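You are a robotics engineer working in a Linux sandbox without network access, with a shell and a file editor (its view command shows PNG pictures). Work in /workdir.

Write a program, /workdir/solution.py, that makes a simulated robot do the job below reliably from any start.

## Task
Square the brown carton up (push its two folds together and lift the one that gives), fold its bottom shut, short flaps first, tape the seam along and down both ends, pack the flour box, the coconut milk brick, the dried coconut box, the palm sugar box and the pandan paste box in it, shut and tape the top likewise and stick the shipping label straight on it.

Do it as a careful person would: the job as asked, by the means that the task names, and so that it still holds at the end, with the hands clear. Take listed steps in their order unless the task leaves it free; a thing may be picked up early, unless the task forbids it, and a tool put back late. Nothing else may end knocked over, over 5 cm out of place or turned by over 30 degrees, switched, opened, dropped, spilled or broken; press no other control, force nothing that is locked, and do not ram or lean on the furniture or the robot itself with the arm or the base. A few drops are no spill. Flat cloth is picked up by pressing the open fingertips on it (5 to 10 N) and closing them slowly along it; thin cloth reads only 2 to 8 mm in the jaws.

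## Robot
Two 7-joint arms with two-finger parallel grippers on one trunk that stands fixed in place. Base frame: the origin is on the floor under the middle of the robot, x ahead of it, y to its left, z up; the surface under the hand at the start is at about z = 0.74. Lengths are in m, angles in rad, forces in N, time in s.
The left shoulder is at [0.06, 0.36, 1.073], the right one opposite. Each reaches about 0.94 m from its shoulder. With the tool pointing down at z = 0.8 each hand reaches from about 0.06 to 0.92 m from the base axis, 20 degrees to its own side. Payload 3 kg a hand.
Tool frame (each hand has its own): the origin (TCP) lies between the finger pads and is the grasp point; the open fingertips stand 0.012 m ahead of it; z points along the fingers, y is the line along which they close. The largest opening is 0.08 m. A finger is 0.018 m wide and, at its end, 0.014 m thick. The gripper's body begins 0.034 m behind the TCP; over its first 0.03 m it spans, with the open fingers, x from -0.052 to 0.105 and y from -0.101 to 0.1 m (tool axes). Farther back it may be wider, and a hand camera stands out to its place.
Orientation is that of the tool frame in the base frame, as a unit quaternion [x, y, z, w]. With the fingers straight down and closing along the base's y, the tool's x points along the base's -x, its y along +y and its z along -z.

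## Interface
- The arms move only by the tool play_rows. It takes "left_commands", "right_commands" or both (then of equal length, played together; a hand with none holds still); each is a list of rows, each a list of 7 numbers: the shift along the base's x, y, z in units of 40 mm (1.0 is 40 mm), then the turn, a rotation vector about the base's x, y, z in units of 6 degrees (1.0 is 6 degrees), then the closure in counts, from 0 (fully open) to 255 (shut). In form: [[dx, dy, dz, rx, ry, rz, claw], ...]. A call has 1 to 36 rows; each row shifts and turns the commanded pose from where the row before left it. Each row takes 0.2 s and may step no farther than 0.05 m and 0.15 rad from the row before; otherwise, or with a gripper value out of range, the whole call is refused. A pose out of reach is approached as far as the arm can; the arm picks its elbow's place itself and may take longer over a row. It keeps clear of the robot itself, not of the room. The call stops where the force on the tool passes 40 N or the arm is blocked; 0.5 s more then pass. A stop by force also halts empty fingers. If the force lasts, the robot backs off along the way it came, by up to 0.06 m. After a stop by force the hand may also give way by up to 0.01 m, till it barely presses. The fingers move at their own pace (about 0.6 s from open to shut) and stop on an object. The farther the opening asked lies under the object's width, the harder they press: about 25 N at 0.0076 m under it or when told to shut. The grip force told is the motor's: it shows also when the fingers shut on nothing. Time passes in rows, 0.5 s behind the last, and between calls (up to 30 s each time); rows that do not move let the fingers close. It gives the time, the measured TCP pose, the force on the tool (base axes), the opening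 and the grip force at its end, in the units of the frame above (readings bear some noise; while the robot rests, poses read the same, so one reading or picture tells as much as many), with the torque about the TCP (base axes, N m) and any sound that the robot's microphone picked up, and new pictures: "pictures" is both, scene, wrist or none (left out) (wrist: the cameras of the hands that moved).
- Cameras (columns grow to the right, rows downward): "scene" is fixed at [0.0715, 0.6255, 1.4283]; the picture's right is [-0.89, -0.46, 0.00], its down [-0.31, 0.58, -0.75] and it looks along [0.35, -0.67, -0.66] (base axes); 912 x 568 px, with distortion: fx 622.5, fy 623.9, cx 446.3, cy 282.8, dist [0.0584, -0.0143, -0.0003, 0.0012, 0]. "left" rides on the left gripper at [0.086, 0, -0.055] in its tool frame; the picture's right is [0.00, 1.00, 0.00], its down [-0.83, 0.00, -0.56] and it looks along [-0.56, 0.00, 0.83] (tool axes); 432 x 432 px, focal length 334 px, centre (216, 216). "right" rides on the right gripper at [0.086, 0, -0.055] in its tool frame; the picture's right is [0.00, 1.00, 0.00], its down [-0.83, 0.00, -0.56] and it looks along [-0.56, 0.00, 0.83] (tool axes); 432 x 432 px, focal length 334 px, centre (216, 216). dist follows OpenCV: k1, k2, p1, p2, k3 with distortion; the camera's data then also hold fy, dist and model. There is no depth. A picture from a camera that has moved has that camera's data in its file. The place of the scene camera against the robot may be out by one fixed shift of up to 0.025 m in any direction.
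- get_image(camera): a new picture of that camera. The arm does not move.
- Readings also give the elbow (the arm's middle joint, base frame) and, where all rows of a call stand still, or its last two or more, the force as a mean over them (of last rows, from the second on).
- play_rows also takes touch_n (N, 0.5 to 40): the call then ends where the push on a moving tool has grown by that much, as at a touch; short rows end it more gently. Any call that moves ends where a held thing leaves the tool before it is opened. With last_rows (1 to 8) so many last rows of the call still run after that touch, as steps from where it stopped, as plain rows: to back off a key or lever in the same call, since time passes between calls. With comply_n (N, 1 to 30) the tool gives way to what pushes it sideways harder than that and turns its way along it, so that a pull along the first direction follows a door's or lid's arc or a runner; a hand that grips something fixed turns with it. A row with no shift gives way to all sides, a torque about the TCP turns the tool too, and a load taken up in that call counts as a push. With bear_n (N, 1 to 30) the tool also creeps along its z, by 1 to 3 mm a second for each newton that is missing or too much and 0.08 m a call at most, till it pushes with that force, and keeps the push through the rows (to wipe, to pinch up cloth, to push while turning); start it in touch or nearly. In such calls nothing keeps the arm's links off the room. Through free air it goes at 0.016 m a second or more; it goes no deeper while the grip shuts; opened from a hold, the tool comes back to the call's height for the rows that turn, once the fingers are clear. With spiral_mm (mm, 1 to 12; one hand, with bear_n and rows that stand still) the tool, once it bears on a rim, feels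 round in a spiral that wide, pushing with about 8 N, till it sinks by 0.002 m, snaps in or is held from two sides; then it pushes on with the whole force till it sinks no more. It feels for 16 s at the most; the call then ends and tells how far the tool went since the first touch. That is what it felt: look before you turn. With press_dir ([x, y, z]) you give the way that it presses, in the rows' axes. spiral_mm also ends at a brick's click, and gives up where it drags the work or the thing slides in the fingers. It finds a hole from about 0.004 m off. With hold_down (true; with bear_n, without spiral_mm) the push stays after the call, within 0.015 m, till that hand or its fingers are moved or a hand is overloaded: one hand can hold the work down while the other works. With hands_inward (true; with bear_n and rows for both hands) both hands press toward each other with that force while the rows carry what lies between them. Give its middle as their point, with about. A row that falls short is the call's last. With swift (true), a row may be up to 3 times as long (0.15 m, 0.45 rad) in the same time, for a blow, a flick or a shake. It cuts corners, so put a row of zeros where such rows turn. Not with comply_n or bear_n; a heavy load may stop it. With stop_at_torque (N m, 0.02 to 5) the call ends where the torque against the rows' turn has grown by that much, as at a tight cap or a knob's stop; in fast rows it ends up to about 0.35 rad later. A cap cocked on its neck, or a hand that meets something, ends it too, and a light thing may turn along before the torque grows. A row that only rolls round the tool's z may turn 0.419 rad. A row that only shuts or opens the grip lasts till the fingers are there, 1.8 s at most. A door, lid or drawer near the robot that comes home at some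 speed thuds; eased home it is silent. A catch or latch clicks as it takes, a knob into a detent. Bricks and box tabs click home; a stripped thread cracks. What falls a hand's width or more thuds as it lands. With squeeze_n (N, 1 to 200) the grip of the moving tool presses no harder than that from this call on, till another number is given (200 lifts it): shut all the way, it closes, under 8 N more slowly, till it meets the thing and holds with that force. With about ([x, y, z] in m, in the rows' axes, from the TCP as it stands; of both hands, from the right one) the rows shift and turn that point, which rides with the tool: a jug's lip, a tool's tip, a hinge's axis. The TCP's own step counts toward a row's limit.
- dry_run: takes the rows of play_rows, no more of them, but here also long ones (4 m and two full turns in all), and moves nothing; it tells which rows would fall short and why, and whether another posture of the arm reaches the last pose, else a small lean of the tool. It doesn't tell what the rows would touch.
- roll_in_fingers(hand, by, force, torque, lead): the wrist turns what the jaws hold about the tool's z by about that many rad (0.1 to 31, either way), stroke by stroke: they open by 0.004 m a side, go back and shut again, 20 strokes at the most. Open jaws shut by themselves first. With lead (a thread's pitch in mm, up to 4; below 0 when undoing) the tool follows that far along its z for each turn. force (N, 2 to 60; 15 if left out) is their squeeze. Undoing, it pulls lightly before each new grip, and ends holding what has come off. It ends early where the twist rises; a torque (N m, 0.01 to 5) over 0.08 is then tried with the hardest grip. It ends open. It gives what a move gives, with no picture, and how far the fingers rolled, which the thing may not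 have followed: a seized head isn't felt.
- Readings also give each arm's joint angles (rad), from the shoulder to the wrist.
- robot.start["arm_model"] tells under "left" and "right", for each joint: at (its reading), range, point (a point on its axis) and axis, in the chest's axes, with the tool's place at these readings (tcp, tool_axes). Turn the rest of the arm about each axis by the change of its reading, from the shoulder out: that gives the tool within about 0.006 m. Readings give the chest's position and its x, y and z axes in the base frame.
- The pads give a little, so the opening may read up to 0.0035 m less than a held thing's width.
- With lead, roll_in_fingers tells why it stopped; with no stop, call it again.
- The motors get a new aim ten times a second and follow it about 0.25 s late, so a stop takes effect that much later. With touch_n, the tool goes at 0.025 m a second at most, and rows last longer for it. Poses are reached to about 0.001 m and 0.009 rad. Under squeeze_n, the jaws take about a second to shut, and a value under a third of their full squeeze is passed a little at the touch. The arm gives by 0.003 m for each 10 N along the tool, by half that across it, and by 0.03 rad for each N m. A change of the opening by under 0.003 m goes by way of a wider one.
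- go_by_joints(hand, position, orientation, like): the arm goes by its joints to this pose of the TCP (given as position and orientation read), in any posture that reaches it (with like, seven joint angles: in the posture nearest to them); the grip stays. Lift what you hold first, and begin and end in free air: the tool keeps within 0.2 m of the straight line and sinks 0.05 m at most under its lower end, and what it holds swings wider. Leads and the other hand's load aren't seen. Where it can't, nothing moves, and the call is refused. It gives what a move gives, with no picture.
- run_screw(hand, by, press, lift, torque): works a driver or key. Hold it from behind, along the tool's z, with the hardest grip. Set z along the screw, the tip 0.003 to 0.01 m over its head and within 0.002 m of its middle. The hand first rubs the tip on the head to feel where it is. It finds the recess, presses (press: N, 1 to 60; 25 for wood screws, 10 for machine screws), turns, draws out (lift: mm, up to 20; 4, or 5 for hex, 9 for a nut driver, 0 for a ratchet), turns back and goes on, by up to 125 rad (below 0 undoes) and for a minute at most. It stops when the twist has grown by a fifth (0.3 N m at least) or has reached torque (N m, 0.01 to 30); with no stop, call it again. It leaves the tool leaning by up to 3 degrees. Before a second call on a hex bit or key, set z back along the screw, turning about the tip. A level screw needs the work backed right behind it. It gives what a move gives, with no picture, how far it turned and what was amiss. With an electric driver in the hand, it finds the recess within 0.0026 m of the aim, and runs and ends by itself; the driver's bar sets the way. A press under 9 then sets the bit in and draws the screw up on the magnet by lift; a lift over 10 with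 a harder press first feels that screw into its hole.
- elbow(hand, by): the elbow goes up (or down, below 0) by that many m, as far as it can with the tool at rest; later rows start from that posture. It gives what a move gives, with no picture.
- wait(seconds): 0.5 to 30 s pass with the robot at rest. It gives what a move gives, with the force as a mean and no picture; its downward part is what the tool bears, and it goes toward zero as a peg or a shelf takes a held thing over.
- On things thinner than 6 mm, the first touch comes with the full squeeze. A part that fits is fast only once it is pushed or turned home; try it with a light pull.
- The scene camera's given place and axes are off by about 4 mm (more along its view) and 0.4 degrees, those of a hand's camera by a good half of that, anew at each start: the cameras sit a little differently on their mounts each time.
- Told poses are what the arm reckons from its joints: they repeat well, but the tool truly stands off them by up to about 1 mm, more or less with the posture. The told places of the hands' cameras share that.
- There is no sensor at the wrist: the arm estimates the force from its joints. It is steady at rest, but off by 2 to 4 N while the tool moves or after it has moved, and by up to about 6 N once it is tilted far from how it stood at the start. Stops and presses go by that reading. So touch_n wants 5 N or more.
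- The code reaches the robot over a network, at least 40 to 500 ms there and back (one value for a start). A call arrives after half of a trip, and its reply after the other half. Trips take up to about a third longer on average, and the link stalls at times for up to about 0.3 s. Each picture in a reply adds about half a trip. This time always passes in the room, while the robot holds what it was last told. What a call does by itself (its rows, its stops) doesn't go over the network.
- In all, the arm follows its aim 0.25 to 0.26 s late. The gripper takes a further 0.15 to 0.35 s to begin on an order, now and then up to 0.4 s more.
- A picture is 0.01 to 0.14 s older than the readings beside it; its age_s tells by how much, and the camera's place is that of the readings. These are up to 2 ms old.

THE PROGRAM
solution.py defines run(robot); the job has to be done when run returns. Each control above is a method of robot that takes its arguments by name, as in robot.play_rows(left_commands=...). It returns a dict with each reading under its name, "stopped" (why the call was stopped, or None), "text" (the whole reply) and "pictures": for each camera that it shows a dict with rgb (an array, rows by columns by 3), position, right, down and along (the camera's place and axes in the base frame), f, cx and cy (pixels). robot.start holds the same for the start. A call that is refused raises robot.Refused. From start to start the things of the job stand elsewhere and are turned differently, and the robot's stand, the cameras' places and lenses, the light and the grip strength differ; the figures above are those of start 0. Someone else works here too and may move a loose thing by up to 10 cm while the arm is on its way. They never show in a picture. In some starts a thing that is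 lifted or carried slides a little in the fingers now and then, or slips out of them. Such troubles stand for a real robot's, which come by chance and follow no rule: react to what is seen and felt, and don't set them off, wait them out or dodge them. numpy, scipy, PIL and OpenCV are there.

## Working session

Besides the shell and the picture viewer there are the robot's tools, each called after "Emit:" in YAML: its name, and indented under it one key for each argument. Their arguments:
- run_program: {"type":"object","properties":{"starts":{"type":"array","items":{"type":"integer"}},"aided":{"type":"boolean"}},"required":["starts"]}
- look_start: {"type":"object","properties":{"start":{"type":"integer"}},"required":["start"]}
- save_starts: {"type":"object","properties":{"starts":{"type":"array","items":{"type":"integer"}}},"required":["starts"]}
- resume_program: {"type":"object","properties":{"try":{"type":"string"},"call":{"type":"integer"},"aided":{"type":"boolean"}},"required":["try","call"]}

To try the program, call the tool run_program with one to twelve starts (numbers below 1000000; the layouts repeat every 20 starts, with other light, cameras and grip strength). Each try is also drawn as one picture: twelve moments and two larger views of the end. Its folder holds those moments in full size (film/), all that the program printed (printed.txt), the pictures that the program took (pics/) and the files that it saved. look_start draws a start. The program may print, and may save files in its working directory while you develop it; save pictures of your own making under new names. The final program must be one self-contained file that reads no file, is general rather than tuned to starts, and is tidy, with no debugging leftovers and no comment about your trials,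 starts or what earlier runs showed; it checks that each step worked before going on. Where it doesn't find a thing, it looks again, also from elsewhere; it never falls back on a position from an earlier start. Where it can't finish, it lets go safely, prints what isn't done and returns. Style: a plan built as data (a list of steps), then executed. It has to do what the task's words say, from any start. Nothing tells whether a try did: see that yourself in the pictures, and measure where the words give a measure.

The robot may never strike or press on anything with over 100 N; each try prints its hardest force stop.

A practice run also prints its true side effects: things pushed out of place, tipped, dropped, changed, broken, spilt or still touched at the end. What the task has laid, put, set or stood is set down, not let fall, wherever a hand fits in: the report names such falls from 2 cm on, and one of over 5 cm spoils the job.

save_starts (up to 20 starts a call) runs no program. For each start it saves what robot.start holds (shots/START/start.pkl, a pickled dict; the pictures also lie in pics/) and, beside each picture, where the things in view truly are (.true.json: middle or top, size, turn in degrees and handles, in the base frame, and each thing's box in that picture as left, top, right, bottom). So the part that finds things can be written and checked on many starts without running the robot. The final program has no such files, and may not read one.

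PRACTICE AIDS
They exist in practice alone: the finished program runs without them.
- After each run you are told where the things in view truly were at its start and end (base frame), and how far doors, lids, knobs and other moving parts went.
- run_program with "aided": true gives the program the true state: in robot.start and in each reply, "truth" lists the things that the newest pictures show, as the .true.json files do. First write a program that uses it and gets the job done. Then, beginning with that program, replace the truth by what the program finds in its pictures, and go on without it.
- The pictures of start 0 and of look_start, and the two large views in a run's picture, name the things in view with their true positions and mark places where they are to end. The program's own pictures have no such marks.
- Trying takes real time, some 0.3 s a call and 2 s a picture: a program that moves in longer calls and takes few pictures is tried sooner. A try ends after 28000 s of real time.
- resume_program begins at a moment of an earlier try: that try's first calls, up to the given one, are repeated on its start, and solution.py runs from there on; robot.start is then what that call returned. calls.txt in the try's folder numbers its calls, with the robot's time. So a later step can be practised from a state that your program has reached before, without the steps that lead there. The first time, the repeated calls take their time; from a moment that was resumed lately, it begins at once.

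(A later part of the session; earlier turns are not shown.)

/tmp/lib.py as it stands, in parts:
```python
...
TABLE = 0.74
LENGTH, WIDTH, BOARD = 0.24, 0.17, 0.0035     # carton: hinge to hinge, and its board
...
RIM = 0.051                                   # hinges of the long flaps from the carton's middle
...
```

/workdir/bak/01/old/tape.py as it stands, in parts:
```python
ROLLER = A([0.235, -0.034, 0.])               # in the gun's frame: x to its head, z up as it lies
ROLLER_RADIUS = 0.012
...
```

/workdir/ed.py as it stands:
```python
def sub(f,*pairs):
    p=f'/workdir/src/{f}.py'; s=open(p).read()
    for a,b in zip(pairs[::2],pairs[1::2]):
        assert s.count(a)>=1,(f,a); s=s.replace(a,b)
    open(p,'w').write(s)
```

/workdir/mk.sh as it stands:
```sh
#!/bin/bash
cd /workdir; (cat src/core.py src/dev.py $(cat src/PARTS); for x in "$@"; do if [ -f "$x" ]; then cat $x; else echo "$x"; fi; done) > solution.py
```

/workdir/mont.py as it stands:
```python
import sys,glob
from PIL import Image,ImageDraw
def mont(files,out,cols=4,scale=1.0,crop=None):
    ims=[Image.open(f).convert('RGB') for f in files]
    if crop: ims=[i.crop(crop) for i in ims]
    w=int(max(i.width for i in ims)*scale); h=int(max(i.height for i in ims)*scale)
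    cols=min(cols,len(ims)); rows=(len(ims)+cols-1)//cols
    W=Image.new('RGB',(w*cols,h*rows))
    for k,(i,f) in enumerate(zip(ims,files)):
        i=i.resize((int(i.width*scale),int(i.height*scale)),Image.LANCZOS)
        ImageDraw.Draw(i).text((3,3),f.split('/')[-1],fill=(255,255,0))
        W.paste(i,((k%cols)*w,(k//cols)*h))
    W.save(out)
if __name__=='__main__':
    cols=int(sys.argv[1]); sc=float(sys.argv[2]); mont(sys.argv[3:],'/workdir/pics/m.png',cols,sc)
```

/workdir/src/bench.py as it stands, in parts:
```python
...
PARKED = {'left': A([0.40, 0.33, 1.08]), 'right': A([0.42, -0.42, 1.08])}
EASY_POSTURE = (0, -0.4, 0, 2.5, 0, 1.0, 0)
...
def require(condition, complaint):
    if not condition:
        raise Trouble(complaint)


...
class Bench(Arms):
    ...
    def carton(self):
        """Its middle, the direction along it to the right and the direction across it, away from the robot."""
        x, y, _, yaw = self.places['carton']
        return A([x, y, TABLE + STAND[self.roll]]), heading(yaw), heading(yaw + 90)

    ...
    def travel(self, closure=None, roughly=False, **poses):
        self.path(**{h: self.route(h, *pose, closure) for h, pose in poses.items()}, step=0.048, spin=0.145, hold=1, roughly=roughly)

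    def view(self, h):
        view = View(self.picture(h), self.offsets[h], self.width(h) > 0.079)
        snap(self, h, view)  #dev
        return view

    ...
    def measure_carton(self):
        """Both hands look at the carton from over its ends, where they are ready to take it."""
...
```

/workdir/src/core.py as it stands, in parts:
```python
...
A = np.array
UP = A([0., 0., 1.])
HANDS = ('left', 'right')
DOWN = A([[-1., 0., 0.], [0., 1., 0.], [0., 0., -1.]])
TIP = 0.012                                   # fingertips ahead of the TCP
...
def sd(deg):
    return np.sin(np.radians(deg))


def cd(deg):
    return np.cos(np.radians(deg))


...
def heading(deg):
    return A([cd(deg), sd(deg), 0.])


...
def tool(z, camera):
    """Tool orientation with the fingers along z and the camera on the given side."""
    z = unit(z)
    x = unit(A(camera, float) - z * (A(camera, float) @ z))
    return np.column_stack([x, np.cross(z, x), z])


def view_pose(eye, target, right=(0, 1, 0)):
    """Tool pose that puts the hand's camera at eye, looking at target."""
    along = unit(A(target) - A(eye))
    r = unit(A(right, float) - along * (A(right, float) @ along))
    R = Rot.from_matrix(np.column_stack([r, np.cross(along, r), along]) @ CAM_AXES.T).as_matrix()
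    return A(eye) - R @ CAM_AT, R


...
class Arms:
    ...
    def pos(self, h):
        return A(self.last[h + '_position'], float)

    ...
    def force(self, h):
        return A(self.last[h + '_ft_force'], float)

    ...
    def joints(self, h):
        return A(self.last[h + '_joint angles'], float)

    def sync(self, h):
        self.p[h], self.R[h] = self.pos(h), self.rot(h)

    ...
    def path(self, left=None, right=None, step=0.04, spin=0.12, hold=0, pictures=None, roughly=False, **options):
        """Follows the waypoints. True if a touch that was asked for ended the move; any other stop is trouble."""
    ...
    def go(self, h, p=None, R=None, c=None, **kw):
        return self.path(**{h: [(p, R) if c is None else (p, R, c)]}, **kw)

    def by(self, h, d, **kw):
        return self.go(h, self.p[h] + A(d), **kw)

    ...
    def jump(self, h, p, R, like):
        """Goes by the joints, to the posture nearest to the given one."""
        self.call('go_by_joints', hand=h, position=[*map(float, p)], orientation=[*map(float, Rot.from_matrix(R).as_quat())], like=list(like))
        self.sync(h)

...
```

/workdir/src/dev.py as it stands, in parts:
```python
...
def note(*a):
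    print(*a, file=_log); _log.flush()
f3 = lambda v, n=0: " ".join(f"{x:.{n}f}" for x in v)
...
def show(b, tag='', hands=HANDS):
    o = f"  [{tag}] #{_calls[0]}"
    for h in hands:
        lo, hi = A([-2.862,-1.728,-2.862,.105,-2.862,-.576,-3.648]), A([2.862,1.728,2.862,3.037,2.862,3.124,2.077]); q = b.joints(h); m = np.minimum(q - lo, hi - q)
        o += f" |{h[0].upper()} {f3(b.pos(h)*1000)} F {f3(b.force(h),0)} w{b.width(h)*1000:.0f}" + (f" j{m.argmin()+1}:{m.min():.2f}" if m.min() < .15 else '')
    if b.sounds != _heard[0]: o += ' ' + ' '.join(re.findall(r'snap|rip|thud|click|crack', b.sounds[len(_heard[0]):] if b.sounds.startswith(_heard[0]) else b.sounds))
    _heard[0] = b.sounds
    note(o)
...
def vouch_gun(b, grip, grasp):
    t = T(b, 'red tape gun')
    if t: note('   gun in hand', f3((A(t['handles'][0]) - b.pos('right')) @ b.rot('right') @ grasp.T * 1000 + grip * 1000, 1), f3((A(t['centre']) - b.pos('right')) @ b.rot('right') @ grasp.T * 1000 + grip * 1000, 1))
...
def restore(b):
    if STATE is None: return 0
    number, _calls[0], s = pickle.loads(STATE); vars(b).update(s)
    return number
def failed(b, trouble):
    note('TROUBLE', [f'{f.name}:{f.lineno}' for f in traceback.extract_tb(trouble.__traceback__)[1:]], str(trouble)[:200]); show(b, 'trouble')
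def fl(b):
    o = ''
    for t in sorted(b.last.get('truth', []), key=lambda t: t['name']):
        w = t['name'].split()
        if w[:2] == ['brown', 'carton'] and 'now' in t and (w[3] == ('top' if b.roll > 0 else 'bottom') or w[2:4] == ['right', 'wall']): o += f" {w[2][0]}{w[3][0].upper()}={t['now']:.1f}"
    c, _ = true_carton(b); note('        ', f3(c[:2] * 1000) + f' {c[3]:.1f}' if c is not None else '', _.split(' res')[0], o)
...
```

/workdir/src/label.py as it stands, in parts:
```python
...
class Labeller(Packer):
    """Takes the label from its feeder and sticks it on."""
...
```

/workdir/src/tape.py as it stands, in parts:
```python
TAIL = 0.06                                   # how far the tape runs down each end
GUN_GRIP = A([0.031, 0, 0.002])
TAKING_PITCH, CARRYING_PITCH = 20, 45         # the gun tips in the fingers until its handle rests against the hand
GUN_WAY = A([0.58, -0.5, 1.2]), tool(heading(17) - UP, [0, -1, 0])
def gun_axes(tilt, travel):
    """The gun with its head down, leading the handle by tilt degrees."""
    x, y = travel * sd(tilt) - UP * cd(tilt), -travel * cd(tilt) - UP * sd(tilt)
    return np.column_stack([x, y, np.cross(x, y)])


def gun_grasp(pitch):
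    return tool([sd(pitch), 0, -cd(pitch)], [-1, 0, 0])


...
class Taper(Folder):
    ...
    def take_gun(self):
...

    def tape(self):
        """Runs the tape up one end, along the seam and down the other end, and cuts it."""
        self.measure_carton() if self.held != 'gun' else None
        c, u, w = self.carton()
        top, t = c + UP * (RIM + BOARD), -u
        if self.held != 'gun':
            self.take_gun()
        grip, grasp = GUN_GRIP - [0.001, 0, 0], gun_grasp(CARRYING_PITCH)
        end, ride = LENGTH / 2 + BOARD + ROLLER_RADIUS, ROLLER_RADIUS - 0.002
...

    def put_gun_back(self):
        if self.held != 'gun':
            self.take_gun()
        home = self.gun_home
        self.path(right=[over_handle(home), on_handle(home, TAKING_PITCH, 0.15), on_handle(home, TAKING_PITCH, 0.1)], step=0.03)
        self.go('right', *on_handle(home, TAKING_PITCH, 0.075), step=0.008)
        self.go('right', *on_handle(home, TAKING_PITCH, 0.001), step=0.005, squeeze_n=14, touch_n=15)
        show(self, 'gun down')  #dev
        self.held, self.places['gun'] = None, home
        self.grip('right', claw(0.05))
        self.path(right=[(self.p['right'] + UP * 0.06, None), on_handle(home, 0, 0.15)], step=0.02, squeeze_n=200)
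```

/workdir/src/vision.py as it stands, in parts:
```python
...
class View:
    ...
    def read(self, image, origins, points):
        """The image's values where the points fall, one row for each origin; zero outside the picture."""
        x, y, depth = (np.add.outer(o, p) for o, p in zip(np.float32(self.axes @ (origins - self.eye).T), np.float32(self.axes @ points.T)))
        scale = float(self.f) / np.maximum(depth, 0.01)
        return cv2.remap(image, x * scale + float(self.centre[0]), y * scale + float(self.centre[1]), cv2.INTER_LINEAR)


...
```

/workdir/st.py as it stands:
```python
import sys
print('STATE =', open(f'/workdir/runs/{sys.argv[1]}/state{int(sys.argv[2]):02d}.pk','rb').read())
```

```bash
cd /workdir; mkdir -p bak; cp -r src bak/1026; python3 - <<'EOF'
s = open('src/tape.py').read()
a, b = s.index("    def tape(self):"), s.index("    def put_gun_back(self):")
new = '''    def press_down(self, p, R):
        """The left hand presses the carton down with its fingertips at p, allowing for the give of the arm."""
        p = p - R[:, 2] * TIP
        self.go('left', p, R, step=0.008, hold=1)
        for _ in range(2):
            self.by('left', -UP * np.clip(self.pos('left')[2] - p[2] + 0.0008, 0, 0.006), step=0.002, hold=1)

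    def tape(self):
        """Runs the tape up one end, along the seam and down the other end, and cuts it."""
        if self.held != 'gun':
            self.measure_carton()
            self.ease()
            self.take_gun()
        c, u, w = self.carton()
        top, t = c + UP * (RIM + BOARD), -u
        end, ride = LENGTH / 2 + BOARD + ROLLER_RADIUS, ROLLER_RADIUS
        lever, shift = GUN_GRIP - [0.001, 0, 0] - ROLLER, np.zeros(3)

        def pose(along, up, tilt):
            G = gun_axes(tilt, t)
            return top + t * along + UP * up + shift + G @ lever, G @ gun_grasp(CARRYING_PITCH)

        def roll(*spots, step=0.005):
            self.path(right=[pose(*spot) for spot in spots], step=step, spin=0.04, hold=3)
            show(self, spots[-1]); note('         ', f3([(self.force('right') - free) @ v for v in (t, w, UP)], 1), 'shift', f3([shift @ t * 1000, shift[2] * 1000], 1)); fl(self)  #dev

        def bear(spot, toward, newtons, tries=4):
            """Shifts the gun's course until the roller presses that hard at this spot."""
            give = 0.0004 + 0.025 * np.sum(np.cross(gun_axes(spot[2], t) @ lever, toward) ** 2)
            for _ in range(tries):
                roll(spot, step=0.003 if _ else 0.006)
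                missing = newtons + (self.force('right') - free) @ toward
                if abs(missing) < 1.6:
                    return
                shift[:] += toward * np.clip(missing * give, -0.005, 0.005)
                require(abs(shift @ toward) < 0.025, 'the roller does not find the carton')

        def heard(sound):
            found, self.sounds = sound in self.sounds, ''
            return found

        straddling, steadying = tool(-UP, t), tool(-heading(80) * sd(35) - UP * cd(35), heading(80))
        aside = A([c[0] + 0.05, c[1] + 0.42, 1.08]), steadying, 255
        self.path(right=[GUN_WAY, pose(-end - 0.04, 0.06, 20)], left=[(top + t * 0.08 + UP * 0.2, straddling, 0)])
        self.view('left'); self.view('right'); vouch_gun(self, GUN_GRIP - [0.001, 0, 0], gun_grasp(45))  #dev
        self.go('left', top + t * 0.08 + UP * 0.1, squeeze_n=200)
        self.press_down(top + t * 0.08, straddling)
        self.path(right=[pose(-end - 0.02, 0, 20), pose(-end - 0.012, -TAIL, 20)], step=0.02, hold=3)
        free = self.force('right')
        for newtons in (7, 9, 11):
            heard('rip')
            bear((-end + 0.006, -TAIL, 20), t, newtons)
            roll((-end + 0.006, -0.012, 20), step=0.004)
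            caught = heard('rip')
            if caught:
                break
            roll((-end - 0.012, -0.012, 20), (-end - 0.012, -TAIL, 20), step=0.01)
        require(caught, 'the tape does not catch')
        roll((-end - 0.002, 0, 20), (-end - 0.001, 0.012, 18), (-end + 0.008, 0.018, 14), (-0.114, 0.018, 10), step=0.004)
        shift[:] = 0
        bear((-0.11, ride - 0.002, 10), -UP, 7)
        bear((-0.05, ride - 0.002, 10), -UP, 7, 1)
        self.path(left=[(self.p['left'] + UP * 0.1, None), aside], step=0.03)
        for along, tilt in ((0, -5), (0.06, -20), (0.09, -30), (0.113, -40)):
            bear((along, ride - 0.002, tilt), -UP, 7, 1)
        require(heard('rip'), 'the tape has not unrolled along the seam')
        roll((end - 0.012, ride - 0.002, -45))
        shift[:] = 0
        roll((end, ride, -54), (end + 0.008, 0.006, -57), step=0.004)
        spot = top + w * 0.045 - t * 0.055
        self.go('left', spot + UP * 0.05 + w * 0.02)
        self.press_down(spot + UP * 0.007, steadying)
        roll((end + 0.008, -0.012, -57))
        free = self.force('right')
        bear((end - 0.003, -0.014, -57), -t, 6)
        roll((end - 0.003, -TAIL, -57), step=0.004)
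        unrolled = heard('rip')
        for tilt in (-44, -39, -34, -29):
            roll((end - 0.003, -TAIL, tilt))
            cut = heard('snap')
            if cut:
                break
        roll((end + 0.04, -TAIL, tilt), step=0.01)
        note('   unrolled', unrolled, 'cut', cut)  #dev
        self.path(left=[(spot + UP * 0.06 + w * 0.02, None), aside], step=0.03)
        self.path(right=[pose(end + 0.03, 0.05, tilt), pose(0, 0.07, 0), GUN_WAY])
        self.flaps[self.roll > 0] = [90, 90]
        for eye, at, r in ((top + t * 0.26 + UP * 0.12, top + t * 0.11, w), (top + UP * 0.25 + t * .1, top - t * 0.03, w)): self.go('left', *view_pose(eye, at, r), 0, roughly=True); self.view('left')  #dev

'''
open('src/tape.py', 'w').write(s[:a] + new + s[b:])
from ed import sub
sub('bench', "    def view(self, h):", '''    def ease(self):
        """Untwists an arm whose joints have wandered toward their ends."""
        for h in HANDS:
            if np.abs(self.joints(h)[[0, 2, 4]]).max() > 1.2:
                self.travel(0, True, **{h: (PARKED[h], DOWN)})
                self.jump(h, PARKED[h], DOWN, EASY_POSTURE)
                note('   eased', h)  #dev

    def view(self, h):''')
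EOF
cat > exp/u5.py <<'EOF'
def run(robot):
    self = b = Labeller(robot); LIMIT[:] = [400, 900]; restore(b)
    for h in HANDS: b.sync(h)
    b.c = {'left': 0, 'right': 255}; b.places['carton'] = A([.5142, -.0975, TABLE, -55.8]); b.held = 'gun'
    b.travel(0, left=(PARKED['left'], DOWN)); b.jump('left', PARKED['left'], DOWN, EASY_POSTURE)
    try: b.tape()
    except Trouble as e: failed(b, e)
EOF
cat > lg4 <<'EOF'
#!/bin/bash
cat /workdir/runs/$1/log.txt | sed -n "${2:-1},${3:-999}p" | sed 's/|L[^|]*F \([-0-9 ]*\) w[0-9]*\([^|]*\)|R/L \1\2 R/; s/  */ /g; s/ F [-0-9]* [-0-9]* [-0-9]* w22//; s/z [0-9]* up -*1.00//; s/ [lr][BTW]=[0-9.]*//g; s/np.float64//g; s/\(0\.[0-9][0-9][0-9]\)[0-9]*/\1/g' | tr '\n' ' ' | sed 's/ \[/\n[/g; s/  */ /g' | cut -c1-170
EOF
chmod +x lg4; ./mk.sh /tmp/st.py exp/u5.py
```

```text
(no output)
```

Emit:
resume_program:
  try: "057_start4"
  call: 88
  aided: true

```text
start 4: the program ran to its end; ended at 455 s after 47 calls; force stops 0; side effects: kit gun is still touched; picture: runs/063_start4/film.png
truly, at the start (base frame, m): brown carton middle [0.518, -0.103, 0.742], turned -90.0 degrees; flour box middle [0.556, 0.106, 0.76], turned 20.0 degrees; brown carton inside top [0.473, -0.103, 0.828], turned -90.0 degrees; coconut milk brick middle [0.492, 0.274, 0.758], turned -14.0 degrees; dried coconut box middle [0.75, 0.028, 0.759], turned -112.0 degrees; palm sugar box middle [0.741, -0.165, 0.757], turned 2.0 degrees; pandan paste box middle [0.663, 0.21, 0.757], turned -151.0 degrees; shipping label middle [0.79, 0.185, 0.815], turned -59.0 degrees; wooden pusher middle [0.603, 0.325, 0.781], turned -90.0 degrees; brown carton back top flap middle [0.612, -0.273, 0.752], turned to 0.0 degrees (shut 90.0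, open 0.0); brown carton front top flap middle [0.612, -0.103, 0.742], turned to 0.0 degrees (shut 90.0, open 0.0); brown carton back wall middle [0.518, -0.273, 0.752], turned to 178.0 degrees (shut 90.0, open 0.0); brown carton left top flap middle [0.608, -0.068, 0.749], turned to 0.0 degrees (shut 90.0, open 0.0); crank handle middle [0.49, 0.376, 0.753], turned 0.0 degrees; carton leaflet middle [0.932, -0.185, 0.873], turned -90.0 degrees; brown carton left wall middle [0.518, -0.068, 0.749], turned to 2.0 degrees (shut 90.0, open 0.0)
truly, at the end (base frame, m): brown carton middle [0.463, -0.174, 0.876], turned -55.0 degrees; flour box middle [0.556, 0.106, 0.76], turned 20.0 degrees; brown carton inside top [0.534, -0.124, 0.921], turned -55.0 degrees; coconut milk brick middle [0.492, 0.274, 0.758], turned -14.0 degrees; dried coconut box middle [0.75, 0.028, 0.759], turned -112.0 degrees; palm sugar box middle [0.741, -0.165, 0.757], turned 2.0 degrees; pandan paste box middle [0.663, 0.21, 0.757], turned -151.0 degrees; shipping label middle [0.79, 0.185, 0.815], turned -59.0 degrees; red tape gun middle [0.593, -0.447, 1.161], turned 66.0 degrees; brown carton left bottom flap middle [0.489, -0.06, 0.923], turned to 89.9 degrees (shut 90.0, open 0.0); brown carton front bottom flap middle [0.498, -0.149, 0.927], turned to 90.2 degrees (shut 90.0, open 0.0); brown carton back bottom flap middle [0.57, -0.1, 0.927], turned to 90.1 degrees (shut 90.0, open 0.0); brown carton right bottom flap middle [0.579, -0.189, 0.923], turned to 89.9 degrees (shut 90.0, open 0.0); brown carton left wall middle [0.465, -0.024, 0.876], turned to 89.8 degrees (shut 90.0, open 0.0); brown carton back wall middle [0.606, -0.075, 0.876], turned to 90.2 degrees (shut 90.0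, open 0.0); brown carton right wall middle [0.604, -0.224, 0.876], turned to 89.8 degrees (shut 90.0, open 0.0)
truly, parts that move: brown carton back top flap turns from 90 (shut) to 0 (open) degrees: 0 at the start, 0 to 1 on the way, 0.9 at the end; brown carton front top flap turns from 90 (shut) to 0 (open) degrees: 0 at the start, 0 to 0 on the way, 0 at the end; brown carton back wall turns from 90 (shut) to 0 (open) degrees: 178 at the start, 90.1 to 178 on the way, 90.2 at the end; brown carton left top flap turns from 90 (shut) to 0 (open) degrees: 0 at the start, 0 to 0 on the way, -0 at the end; brown carton left wall turns from 90 (shut) to 0 (open) degrees: 2 at the start, 2 to 89.9 on the way, 89.8 at the end; brown carton left bottom flap turns from 90 (shut) to 0 (open) degrees: 87.2 at the start, 87.2 to 90 on the way, 89.9 at the end; brown carton back bottom flap turns from 90 (shut) to 0 (open) degrees: 48.8 at the start, 48.8 to 90.3 on the way, 90.1 at the end; brown carton front bottom flap turns from 90 (shut) to 0 (open) degrees: 48.4 at the start, 48.4 to 90.3 on the way, 90.2 at the end
```

```bash
cd /workdir; ./lg4 063_start4; ls runs/063_start4 runs/063_start4/pics
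```

```text
 gun in hand 1.3 -1.2 -1.0 94.4 18.1 -2.9 
[(-0.129, -0.06, 20)] #85 L -2 0 14 R 642 -291 1052 -4.1 0.6 1.3 shift 0.0 0.0 515 -97 -55.8 bB=90.0 fB=89.6 
[(-0.129, -0.06, 20)] #86 L -2 1 14 R 641 -288 1053 -5.2 0.1 0.4 shift 3.5 0.0 515 -97 -55.8 bB=90.0 fB=89.6 
[(-0.129, -0.06, 20)] #87 L -2 1 14 R 640 -287 1053 -5.0 0.0 0.6 shift 5.6 0.0 515 -97 -55.8 bB=90.0 fB=89.6 
[(-0.129, -0.06, 20)] #88 L -3 1 14 R 638 -285 1052 -4.7 -0.0 -0.3 shift 8.1 0.0 515 -97 -55.8 bB=90.0 fB=89.6 
[(-0.129, -0.012, 20)] #89 L -2 2 15 R 637 -282 1100 F 2 -8 -6 w23 rip -6.6 -0.5 -0.1 shift 10.9 0.0 515 -97 -55.8 bB=90.0 fB=89.7 
[(-0.114, 0.018, 10)] #90 L -1 1 13 R 608 -240 1145 0.3 -0.3 0.4 shift 10.9 0.0 515 -97 -55.8 bB=90.0 fB=89.6 
[(-0.11, 0.01, 10)] #91 L -1 1 13 R 612 -246 1138 rip 0.1 0.7 8.7 shift 0.0 0.0 515 -97 -55.7 bB=90.3 fB=90.3 
[(-0.11, 0.01, 10)] #92 L -2 1 13 R 611 -246 1139 0.8 0.8 6.2 shift 0.0 0.9 515 -97 -55.7 bB=90.3 fB=90.3 
[(-0.05, 0.01, 10)] #93 L -1 0 12 R 578 -196 1138 rip rip -0.2 1.0 8.6 shift 0.0 0.9 515 -97 -55.7 bB=90.3 fB=90.3 
[(0, 0.01, -5)] #95 L 1 -1 0 R 520 -112 1150 rip rip rip 0.3 -1.3 6.8 shift 0.0 0.9 515 -97 -55.8 bB=90.3 fB=90.3 
[(0.06, 0.01, -20)] #96 L -0 -2 1 R 457 -17 1147 rip rip -0.3 -0.7 4.8 shift 0.0 0.9 515 -97 -55.7 bB=90.3 fB=90.3 
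[(0.09, 0.01, -30)] #97 L -2 -1 0 R 420 37 1136 rip rip 0.1 -0.1 6.2 shift 0.0 -0.1 515 -97 -55.7 bB=90.2 fB=90.3 
[(0.113, 0.01, -40)] #98 L -1 -1 0 R 389 83 1120 rip 0.3 -1.0 4.4 shift 0.0 -0.1 515 -97 -55.7 bB=90.2 fB=90.3 
[(0.123, 0.01, -45)] #99 L -1 -1 0 R 374 104 1108 -0.4 -0.4 5.2 shift 0.0 -1.8 512 -94 -55.7 bB=90.2 fB=90.3 
[(0.143, 0.006, -57)] #100 L 0 -2 0 R 345 147 1077 0.3 -0.1 -0.5 shift 0.0 0.0 516 -98 -56.0 bB=90.2 fB=90.2 
[(0.143, -0.012, -57)] #105 L 1 -0 1 R 345 147 1059 0.9 -1.5 -0.3 shift 0.0 0.0 516 -97 -55.8 bB=90.2 fB=90.2 
[(0.132, -0.014, -57)] #106 L 1 1 2 R 351 139 1056 0.2 0.8 -0.7 shift 0.0 0.0 518 -101 -55.6 bB=90.2 fB=90.2 
[(0.132, -0.014, -57)] #107 L 0 0 2 R 354 134 1057 1.2 1.1 0.0 shift -5.0 0.0 521 -105 -55.2 bB=90.2 fB=90.2 
[(0.132, -0.014, -57)] #108 L -0 -1 1 R 356 131 1057 0.9 1.5 -0.6 shift -9.3 0.0 523 -108 -55.2 bB=90.2 fB=90.2 
[(0.132, -0.014, -57)] #109 L 1 -2 2 R 359 127 1056 1.1 1.4 0.4 shift -13.8 0.0 526 -112 -55.2 bB=90.2 fB=90.2 
[(0.132, -0.06, -57)] #110 L 0 -2 2 R 361 123 1011 1.4 1.5 -0.4 shift -18.2 0.0 529 -116 -55.3 bB=90.2 fB=90.2 
[(0.132, -0.06, -44)] #111 L -1 -1 1 R 381 94 1042 0.5 1.9 -0.8 shift -18.2 0.0 530 -118 -55.3 bB=90.1 fB=90.2 
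[(0.132, -0.06, -39)] #112 L 0 -2 1 R 390 81 1052 1.3 1.0 -0.2 shift -18.2 0.0 530 -118 -55.3 bB=90.1 fB=90.2 
[(0.132, -0.06, -34)] #113 L -0 -2 1 R 399 68 1060 0.2 1.3 0.7 shift -18.2 0.0 531 -120 -55.2 bB=90.1 fB=90.2 
[(0.132, -0.06, -29)] #114 L 1 -2 1 R 409 54 1067 1.9 1.3 1.0 shift -18.2 0.0 534 -124 -55.3 bB=90.1 fB=90.2 
[(0.175, -0.06, -29)] #115 L 0 -2 1 R 384 90 1067 0.7 0.7 0.0 shift -18.2 0.0 534 -124 -55.3 bB=90.1 fB=90.2 unrolled False cut False 
runs/063_start4:
calls.txt
film
film.png
log.txt
pics
printed.txt
s001_00l.pkl
s002_00r.pkl
s003_00l.pkl
s004_00l.pkl
solution.py

runs/063_start4/pics:
114_right.json
114_right.png
118_left.json
118_left.png
119_right.json
119_right.png
165_left.json
165_left.png
167_left.json
167_left.png
```

```bash
cd /workdir; python3 mont.py 2 1.4 runs/063_start4/pics/118_left.png runs/063_start4/pics/119_right.png runs/063_start4/pics/165_left.png runs/063_start4/pics/167_left.png
```

```text
(no output)
```

View /workdir/pics/m.png

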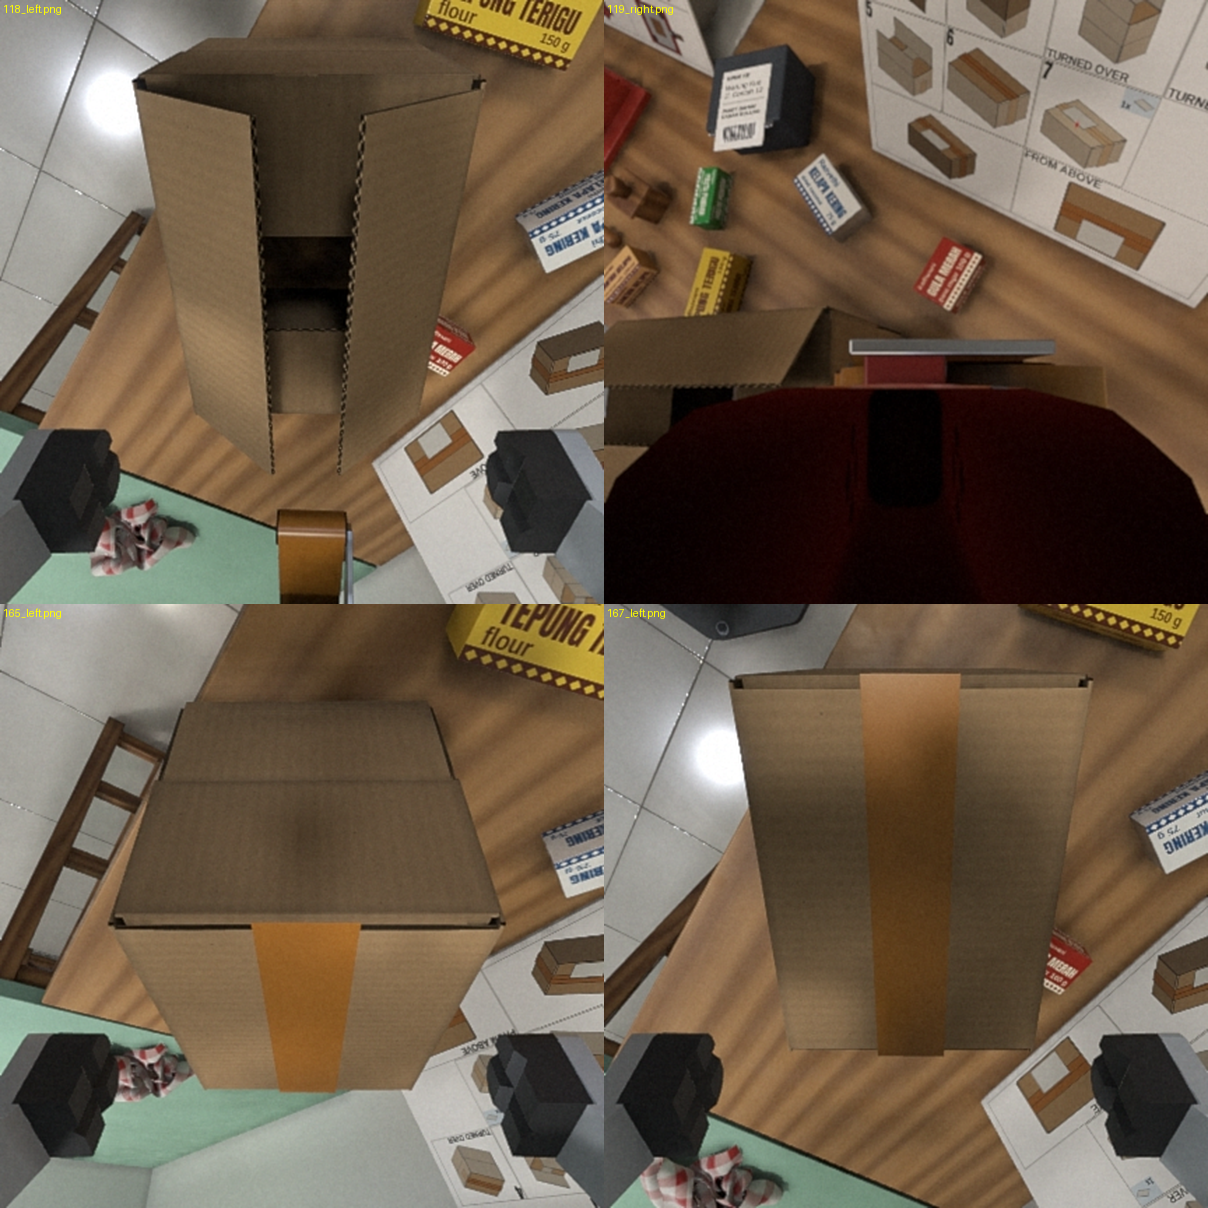

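```bash
cd /workdir; python3 - <<'EOF'
from ed import sub
sub('tape', '''        for _ in range(2):
            self.by('left', -UP * np.clip(self.pos('left')[2] - p[2] + 0.0008, 0, 0.006), step=0.002, hold=1)
''', '''        for _ in range(3):
            deeper = min(self.pos('left')[2] - p[2] + 0.0008, (17 - self.force('left')[2]) * 0.0004)
            if deeper > 0.0008:
                self.by('left', -UP * deeper, step=0.002, hold=2)
''', '''        p = p - R[:, 2] * TIP
        self.go('left', p, R, step=0.008, hold=1)
''', '''        p = p - R[:, 2] * TIP
        self.go('left', p + UP * 0.002, R, step=0.008, hold=2)
''', "spot + UP * 0.007, steadying", "spot, steadying",
"if abs(missing) < 1.6:", "if abs(missing) < newtons / 5:",
"for newtons in (7, 9, 11):", "for newtons in (5, 6, 7):",
"-t, 6)", "-t, 6.5)")
EOF
./mk.sh /tmp/st.py exp/u5.py
```

```text
(no output)
```

Emit:
resume_program:
  try: "057_start4"
  call: 88
  aided: true

```text
start 4: the program ran to its end; ended at 474 s after 53 calls; force stops 0; side effects: kit gun is still touched; picture: runs/064_start4/film.png
truly, at the start (base frame, m): brown carton middle [0.518, -0.103, 0.742], turned -90.0 degrees; flour box middle [0.556, 0.106, 0.76], turned 20.0 degrees; brown carton inside top [0.473, -0.103, 0.828], turned -90.0 degrees; coconut milk brick middle [0.492, 0.274, 0.758], turned -14.0 degrees; dried coconut box middle [0.75, 0.028, 0.759], turned -112.0 degrees; palm sugar box middle [0.741, -0.165, 0.757], turned 2.0 degrees; pandan paste box middle [0.663, 0.21, 0.757], turned -151.0 degrees; shipping label middle [0.79, 0.185, 0.815], turned -59.0 degrees; wooden pusher middle [0.603, 0.325, 0.781], turned -90.0 degrees; brown carton back top flap middle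 [0.612, -0.273, 0.752], turned to 0.0 degrees (shut 90.0, open 0.0); brown carton front top flap middle [0.612, -0.103, 0.742], turned to 0.0 degrees (shut 90.0, open 0.0); brown carton back wall middle [0.518, -0.273, 0.752], turned to 178.0 degrees (shut 90.0, open 0.0); brown carton left top flap middle [0.608, -0.068, 0.749], turned to 0.0 degrees (shut 90.0, open 0.0); crank handle middle [0.49, 0.376, 0.753], turned 0.0 degrees; carton leaflet middle [0.932, -0.185, 0.873], turned -90.0 degrees; brown carton left wall middle [0.518, -0.068, 0.749], turned to 2.0 degrees (shut 90.0, open 0.0)
truly, at the end (base frame, m): brown carton middle [0.445, -0.149, 0.876], turned -55.0 degrees; flour box middle [0.556, 0.106, 0.76], turned 20.0 degrees; brown carton inside top [0.516, -0.099, 0.921], turned -55.0 degrees; coconut milk brick middle [0.492, 0.274, 0.758], turned -14.0 degrees; dried coconut box middle [0.75, 0.028, 0.759], turned -112.0 degrees; palm sugar box middle [0.741, -0.165, 0.757], turned 2.0 degrees; pandan paste box middle [0.663, 0.21, 0.757], turned -151.0 degrees; shipping label middle [0.79, 0.185, 0.815], turned -59.0 degrees; red tape gun middle [0.595, -0.446, 1.159], turned 66.0 degrees; brown carton front bottom flap middle [0.48, -0.124, 0.927], turned to 89.8 degrees (shut 90.0, open 0.0); brown carton back bottom flap middle [0.552, -0.074, 0.927], turned to 90.1 degrees (shut 90.0, open 0.0); brown carton left bottom flap middle [0.471, -0.035, 0.923], turned to 89.8 degrees (shut 90.0, open 0.0); brown carton right bottom flap middle [0.561, -0.164, 0.923], turned to 89.8 degrees (shut 90.0, open 0.0); brown carton back wall middle [0.587, -0.05, 0.876], turned to 90.1 degrees (shut 90.0, open 0.0); brown carton left wall middle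 [0.446, 0.001, 0.876], turned to 89.9 degrees (shut 90.0, open 0.0); brown carton right wall middle [0.586, -0.199, 0.876], turned to 89.9 degrees (shut 90.0, open 0.0)
truly, parts that move: brown carton back top flap turns from 90 (shut) to 0 (open) degrees: 0 at the start, 0 to 1 on the way, 0.9 at the end; brown carton front top flap turns from 90 (shut) to 0 (open) degrees: 0 at the start, 0 to 0 on the way, 0 at the end; brown carton back wall turns from 90 (shut) to 0 (open) degrees: 178 at the start, 90.1 to 178 on the way, 90.1 at the end; brown carton left top flap turns from 90 (shut) to 0 (open) degrees: 0 at the start, 0 to 0 on the way, -0 at the end; brown carton left wall turns from 90 (shut) to 0 (open) degrees: 2 at the start, 2 to 89.9 on the way, 89.9 at the end; brown carton left bottom flap turns from 90 (shut) to 0 (open) degrees: 87.2 at the start, 87.2 to 89.8 on the way, 89.8 at the end; brown carton back bottom flap turns from 90 (shut) to 0 (open) degrees: 48.8 at the start, 48.8 to 90.1 on the way, 90.1 at the end; brown carton front bottom flap turns from 90 (shut) to 0 (open) degrees: 48.4 at the start, 48.4 to 89.9 on the way, 89.8 at the end
```

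```bash
cd /workdir; ./lg4 064_start4; python3 mont.py 2 1 $(ls runs/064_start4/pics/*left.png | tail -2)
```

```text
 gun in hand 1.4 -0.5 -1.6 94.9 17.4 -1.9 
[(-0.129, -0.06, 20)] #86 L -1 1 11 R 643 -291 1052 -4.8 -1.2 -1.0 shift 0.0 0.0 515 -97 -55.8 bB=87.8 fB=86.4 
[(-0.129, -0.012, 20)] #87 L -2 -0 12 R 642 -290 1100 -1.9 -1.1 -2.6 shift 0.0 0.0 515 -97 -55.8 bB=87.9 fB=86.6 
[(-0.147, -0.06, 20)] #88 L -0 -0 12 R 651 -304 1052 -0.9 0.0 -0.1 shift 0.0 0.0 515 -97 -55.8 bB=87.9 fB=86.6 
[(-0.129, -0.06, 20)] #89 L -2 -0 11 R 643 -290 1052 -5.5 -0.8 -1.0 shift 0.0 0.0 515 -97 -55.8 bB=88.0 fB=86.6 
[(-0.129, -0.012, 20)] #90 L -2 0 11 R 642 -290 1099 -3.3 -1.2 -3.3 shift 0.0 0.0 515 -97 -55.7 bB=88.1 fB=86.7 
[(-0.147, -0.06, 20)] #91 L -0 1 12 R 652 -304 1052 0.2 -0.2 0.8 shift 0.0 0.0 515 -97 -55.8 bB=88.1 fB=86.7 
[(-0.129, -0.06, 20)] #92 L -1 1 12 R 642 -290 1053 -4.0 -0.0 -0.9 shift 0.0 0.0 515 -97 -55.8 bB=88.1 fB=86.7 
[(-0.129, -0.06, 20)] #93 L -1 0 12 R 641 -288 1052 -5.3 -0.4 -0.7 shift 3.7 0.0 515 -97 -55.8 bB=88.1 fB=86.7 
[(-0.129, -0.06, 20)] #94 L -1 0 10 R 640 -286 1052 -4.7 0.5 0.4 shift 5.8 0.0 515 -97 -55.8 bB=88.1 fB=86.7 
[(-0.129, -0.06, 20)] #95 L -1 1 10 R 638 -284 1052 -5.9 0.6 0.1 shift 8.7 0.0 515 -97 -55.8 bB=88.1 fB=86.7 
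[(-0.129, -0.012, 20)] #96 L -1 1 11 R 638 -284 1100 F 0 -4 -7 w23 rip rip -3.5 -0.4 -2.5 shift 8.7 0.0 515 -97 -55.7 bB=88.2 fB=86.8 
[(-0.114, 0.018, 10)] #97 L -0 1 11 R 609 -242 1145 -2.0 -0.5 -1.4 shift 8.7 0.0 515 -97 -55.8 bB=88.2 fB=86.9 
[(-0.11, 0.01, 10)] #98 L -0 -2 7 R 612 -246 1140 rip -0.3 -0.2 5.8 shift 0.0 0.0 515 -97 -55.7 bB=89.8 fB=89.8 
[(-0.05, 0.01, 10)] #99 L 0 -1 6 R 578 -196 1139 rip rip -3.2 -0.6 7.2 shift 0.0 0.0 515 -97 -55.8 bB=89.8 fB=89.9 
[(0, 0.01, -5)] #101 L -1 -1 1 R 520 -111 1151 rip rip rip -0.4 -1.9 9.0 shift 0.0 0.0 515 -97 -55.7 bB=89.9 fB=89.9 
[(0.06, 0.01, -20)] #102 L -0 -1 1 R 456 -17 1147 rip rip -0.4 -0.1 3.9 shift 0.0 0.8 515 -97 -55.7 bB=89.9 fB=89.9 
[(0.09, 0.01, -30)] #103 L 0 -1 0 R 419 37 1136 rip rip -0.5 -0.8 5.8 shift 0.0 -0.5 515 -97 -55.7 bB=89.9 fB=89.9 
[(0.113, 0.01, -40)] #104 L 0 -0 1 R 389 83 1120 rip 0.7 -2.2 2.4 shift 0.0 -0.5 513 -95 -55.8 bB=89.9 fB=89.9 
[(0.123, 0.01, -45)] #105 L 1 0 2 R 374 104 1107 -1.9 -1.7 4.9 shift 0.0 -3.7 510 -92 -55.8 bB=89.9 fB=89.9 
[(0.143, 0.006, -57)] #106 L -0 -2 2 R 344 147 1076 0.6 -0.8 -1.3 shift 0.0 0.0 516 -97 -56.1 bB=89.9 fB=89.9 
[(0.143, -0.012, -57)] #111 L -1 -1 16 R 345 148 1058 1.8 -0.1 -2.4 shift 0.0 0.0 516 -97 -56.0 bB=90.0 fB=89.9 
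[(0.132, -0.014, -57)] #112 L -1 -1 16 R 350 139 1057 2.3 -1.7 0.4 shift 0.0 0.0 516 -98 -55.9 bB=90.0 fB=89.9 
[(0.132, -0.014, -57)] #113 L -1 -2 16 R 352 137 1057 rip 2.4 -1.4 0.0 shift -3.8 0.0 515 -98 -55.9 bB=90.0 fB=89.9 
[(0.132, -0.014, -57)] #114 L -1 -2 15 R 353 134 1057 rip 4.2 -1.6 0.3 shift -7.4 0.0 515 -98 -55.7 bB=90.0 fB=89.9 
[(0.132, -0.014, -57)] #115 L -0 -2 15 R 354 133 1057 F -6 3 -5 w23 4.6 -1.7 1.1 shift -9.5 0.0 516 -98 -55.5 bB=90.0 fB=89.9 
[(0.132, -0.06, -57)] #116 L -0 -1 15 R 355 131 1012 F -5 3 -3 w23 rip 4.1 -0.5 3.7 shift -11.2 0.0 516 -98 -55.4 bB=90.0 fB=89.9 
[(0.132, -0.06, -44)] #117 L 2 -2 14 R 375 102 1042 F -7 5 -4 w23 6.4 -1.2 2.8 shift -11.2 0.0 516 -98 -55.4 bB=90.0 fB=89.9 
[(0.132, -0.06, -39)] #118 L 2 -4 14 R 382 92 1054 F -9 8 -2 w23 9.9 -1.2 4.8 shift -11.2 0.0 516 -99 -55.3 bB=90.1 fB=89.9 
[(0.132, -0.06, -34)] #119 L 2 -4 13 R 390 79 1065 F -11 9 3 w24 12.5 -2.4 9.3 shift -11.2 0.0 516 -100 -55.1 bB=90.1 fB=89.9 
[(0.132, -0.06, -29)] #120 L 3 -5 14 R 400 66 1074 F -10 9 7 w24 11.8 -1.4 13.9 shift -11.2 0.0 516 -100 -55.1 bB=90.1 fB=89.9 
[(0.175, -0.06, -29)] #121 L 2 -4 14 R 381 96 1066 -1.9 -1.8 0.6 shift -11.2 0.0 516 -100 -55.1 bB=90.1 fB=89.8 unrolled True cut False 
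```

View /workdir/pics/m.png

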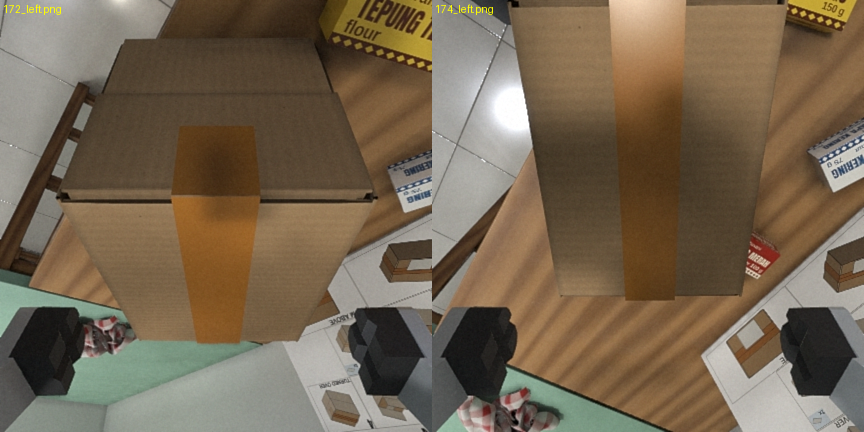

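```bash
cd /workdir; cat exp/t8.py | cut -c1-260; cut -c1-220 runs/044_start4/log.txt | tail -22; grep -n "heard" -i runs/064_start4/printed.txt | head; tail -14 runs/064_start4/calls.txt | cut -c1-200
```

```text
def heard(b):
    l = [l for l in b.last['text'].split('\n') if 'hear' in l]
    if l: note('     ', l)
def run(robot):
    b = Arms(robot)
    c = A([0.540, -0.124, 0.876]); u = heading(-55.3); t = -u; w = np.cross(UP, u)
    top = c + UP * (RIM + BOARD)
    pg = A([0.030, 0, 0.002]); Rg = tool([sd(45), 0, -cd(45)], [-1, 0, 0])
    def pose(s, h, tilt):
        Gn = gun_axes(tilt, t); q = top + t * s + UP * h
        return q - Gn @ ROLLER + Gn @ pg, Gn @ Rg
    e = 0.1235 + 0.012; H = ['right']
    RL = tool(-w * sd(25) - UP * cd(25), w + t * 0.5)
    b.go('left', top + w * 0.16 + t * 0.1 + UP * 0.12, RL, 255)
    b.path(right=[pose(0.0, 0.010, 5), pose(0.06, 0.010, -15), pose(0.11, 0.010, -35)], step=0.008, spin=0.04, hold=3); show(b, 'end')
    at = top + w * 0.055 - t * 0.02 - RL[:, 2] * TIP
    b.path(left=[(at + UP * 0.04, None), (at + UP * 0.006, None)], step=0.02)
    b.go('left', at - UP * 0.001, step=0.002, hold=3); show(b, 'hold')
    for s, h, be in ((0.1235, 0.010, -45), (e, 0.010, -56), (e + 0.008, 0.006, -60), (e + 0.008, -0.008, -60), (e, -0.012, -60), (e - 0.006, -0.014, -60), (e - 0.006, -0.03, -60), (e - 0.006, -0.06, -60)):
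        b.go('right', *pose(s, h, be), step=0.004, spin=0.04, hold=3, pictures='scene'); show(b, f3([s*1000, h*1000, be]), H); heard(b)
    true_carton(b, False); joints(b, 'right')
    for be in (-54, -48, -42, -36, -30):
        b.go('right', *pose(e - 0.006, -0.06, be), spin=0.04, hold=3); show(b, be, H); heard(b)
    b.go('right', *pose(e + 0.06, -0.06, -30), step=0.005, hold=3, pictures='both'); show(b, 'away'); heard(b); true_carton(b, False)
    b.by('left', UP * 0.1 + w * 0.1)
    b.go('left', A([0.6, 0.25, 1.1]), DOWN, 0)
    b.by('right', UP * 0.2); b.go('right', A([0.55, -0.5, 1.2]), tool(heading(17) * sd(45) - UP * cd(45), [0, -1, 0]), pictures='both')
    b.go('left', *view_pose(top + t * 0.25 + UP * 0.15, top + t * 0.11, w), pictures='both'); true_carton(b, False)
[136 10 -56] t=490.0 | R 375 110 1083 e -0 -0 -0 0.7d F -1 -2 -6 w 21.9
[144 6 -60] t=493.0 | R 365 125 1068 e -0 -0 -1 0.6d F -3 -2 -5 w 21.9
[144 -8 -60] t=495.6 | R 365 125 1054 e -0 -0 -1 0.6d F -2 -2 -5 w 21.9
[136 -12 -60] t=497.9 | R 369 118 1050 e -1 0 -1 0.3d F -5 0 -5 w 22.1
[130 -14 -60] t=500.1 | R 370 114 1048 e -3 1 -1 0.5d F -5 3 -6 w 22.1
      ['heard: rip']
[130 -30 -60] t=502.6 | R 371 114 1032 e -3 1 -1 0.4d F -6 1 -5 w 22.1
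      ['heard: rip']
[130 -60 -60] t=506.0 | R 372 115 1002 e -2 1 -0 0.5d F -6 2 -5 w 22.3
      ['heard: rip']
    C 540 -126 876 yaw -54.6 eh -0.00 -0.00 -1.00 res 0 bW=90 lW=90 rW=90 bB=90 lB=90 rB=90 fB=90
    q right 1.17 0.18 0.10 2.24 -1.47 1.19 -1.97 elbow 0.11 -0.23 1.37
[-54] t=508.4 | R 380 102 1018 e -2 1 -1 0.1d F -5 3 -6 w 22.3
[-48] t=510.6 | R 390 88 1032 e -1 0 -1 0.3d F -4 1 -6 w 22.3
[-42] t=512.9 | R 399 74 1045 e -2 0 -0 0.6d F -4 3 -6 w 22.3
      ['heard: snap']
[-36] t=515.0 | R 409 60 1058 e -3 2 2 0.5d F -7 6 -4 w 22.3
[-30] t=517.2 | R 419 45 1069 e -4 4 4 0.7d F -10 7 2 w 22.5
[away] t=521.5 | L 603 -107 945 e 2 -1 4 0.5d F 1 -2 9 w 0.0 | R 385 96 1064 e -0 0 -1 1.0d F -1 -3 -6 w 22.3
    C 541 -127 876 yaw -54.2 eh 0.00 -0.00 -1.00 res 1 bW=90 lW=90 bB=90 lB=90 fB=90 bT=1 rT=0
SHORT ['left hand out of reach, approached as far as the arm can: row 4 (row 4: the arm would meet the other arm; short by 0.009 m and 0.0 rad)']
    C 544 -124 876 yaw -54.0 eh -0.00 0.00 -1.00 res 1 bW=90 lW=90 bB=90 lB=90 rB=90 fB=90 lT=-0
128 438.2 s play_rows
129 439.9 s play_rows
130 443.9 s play_rows
131 447.4 s play_rows
132 449.8 s play_rows
133 452.1 s play_rows
134 454.5 s play_rows
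135 457.0 s play_rows
136 461.4 s play_rows
137 467.7 s play_rows
138 470.5 s play_rows
139 470.9 s get_image
140 473.3 s play_rows
141 473.7 s get_image
```

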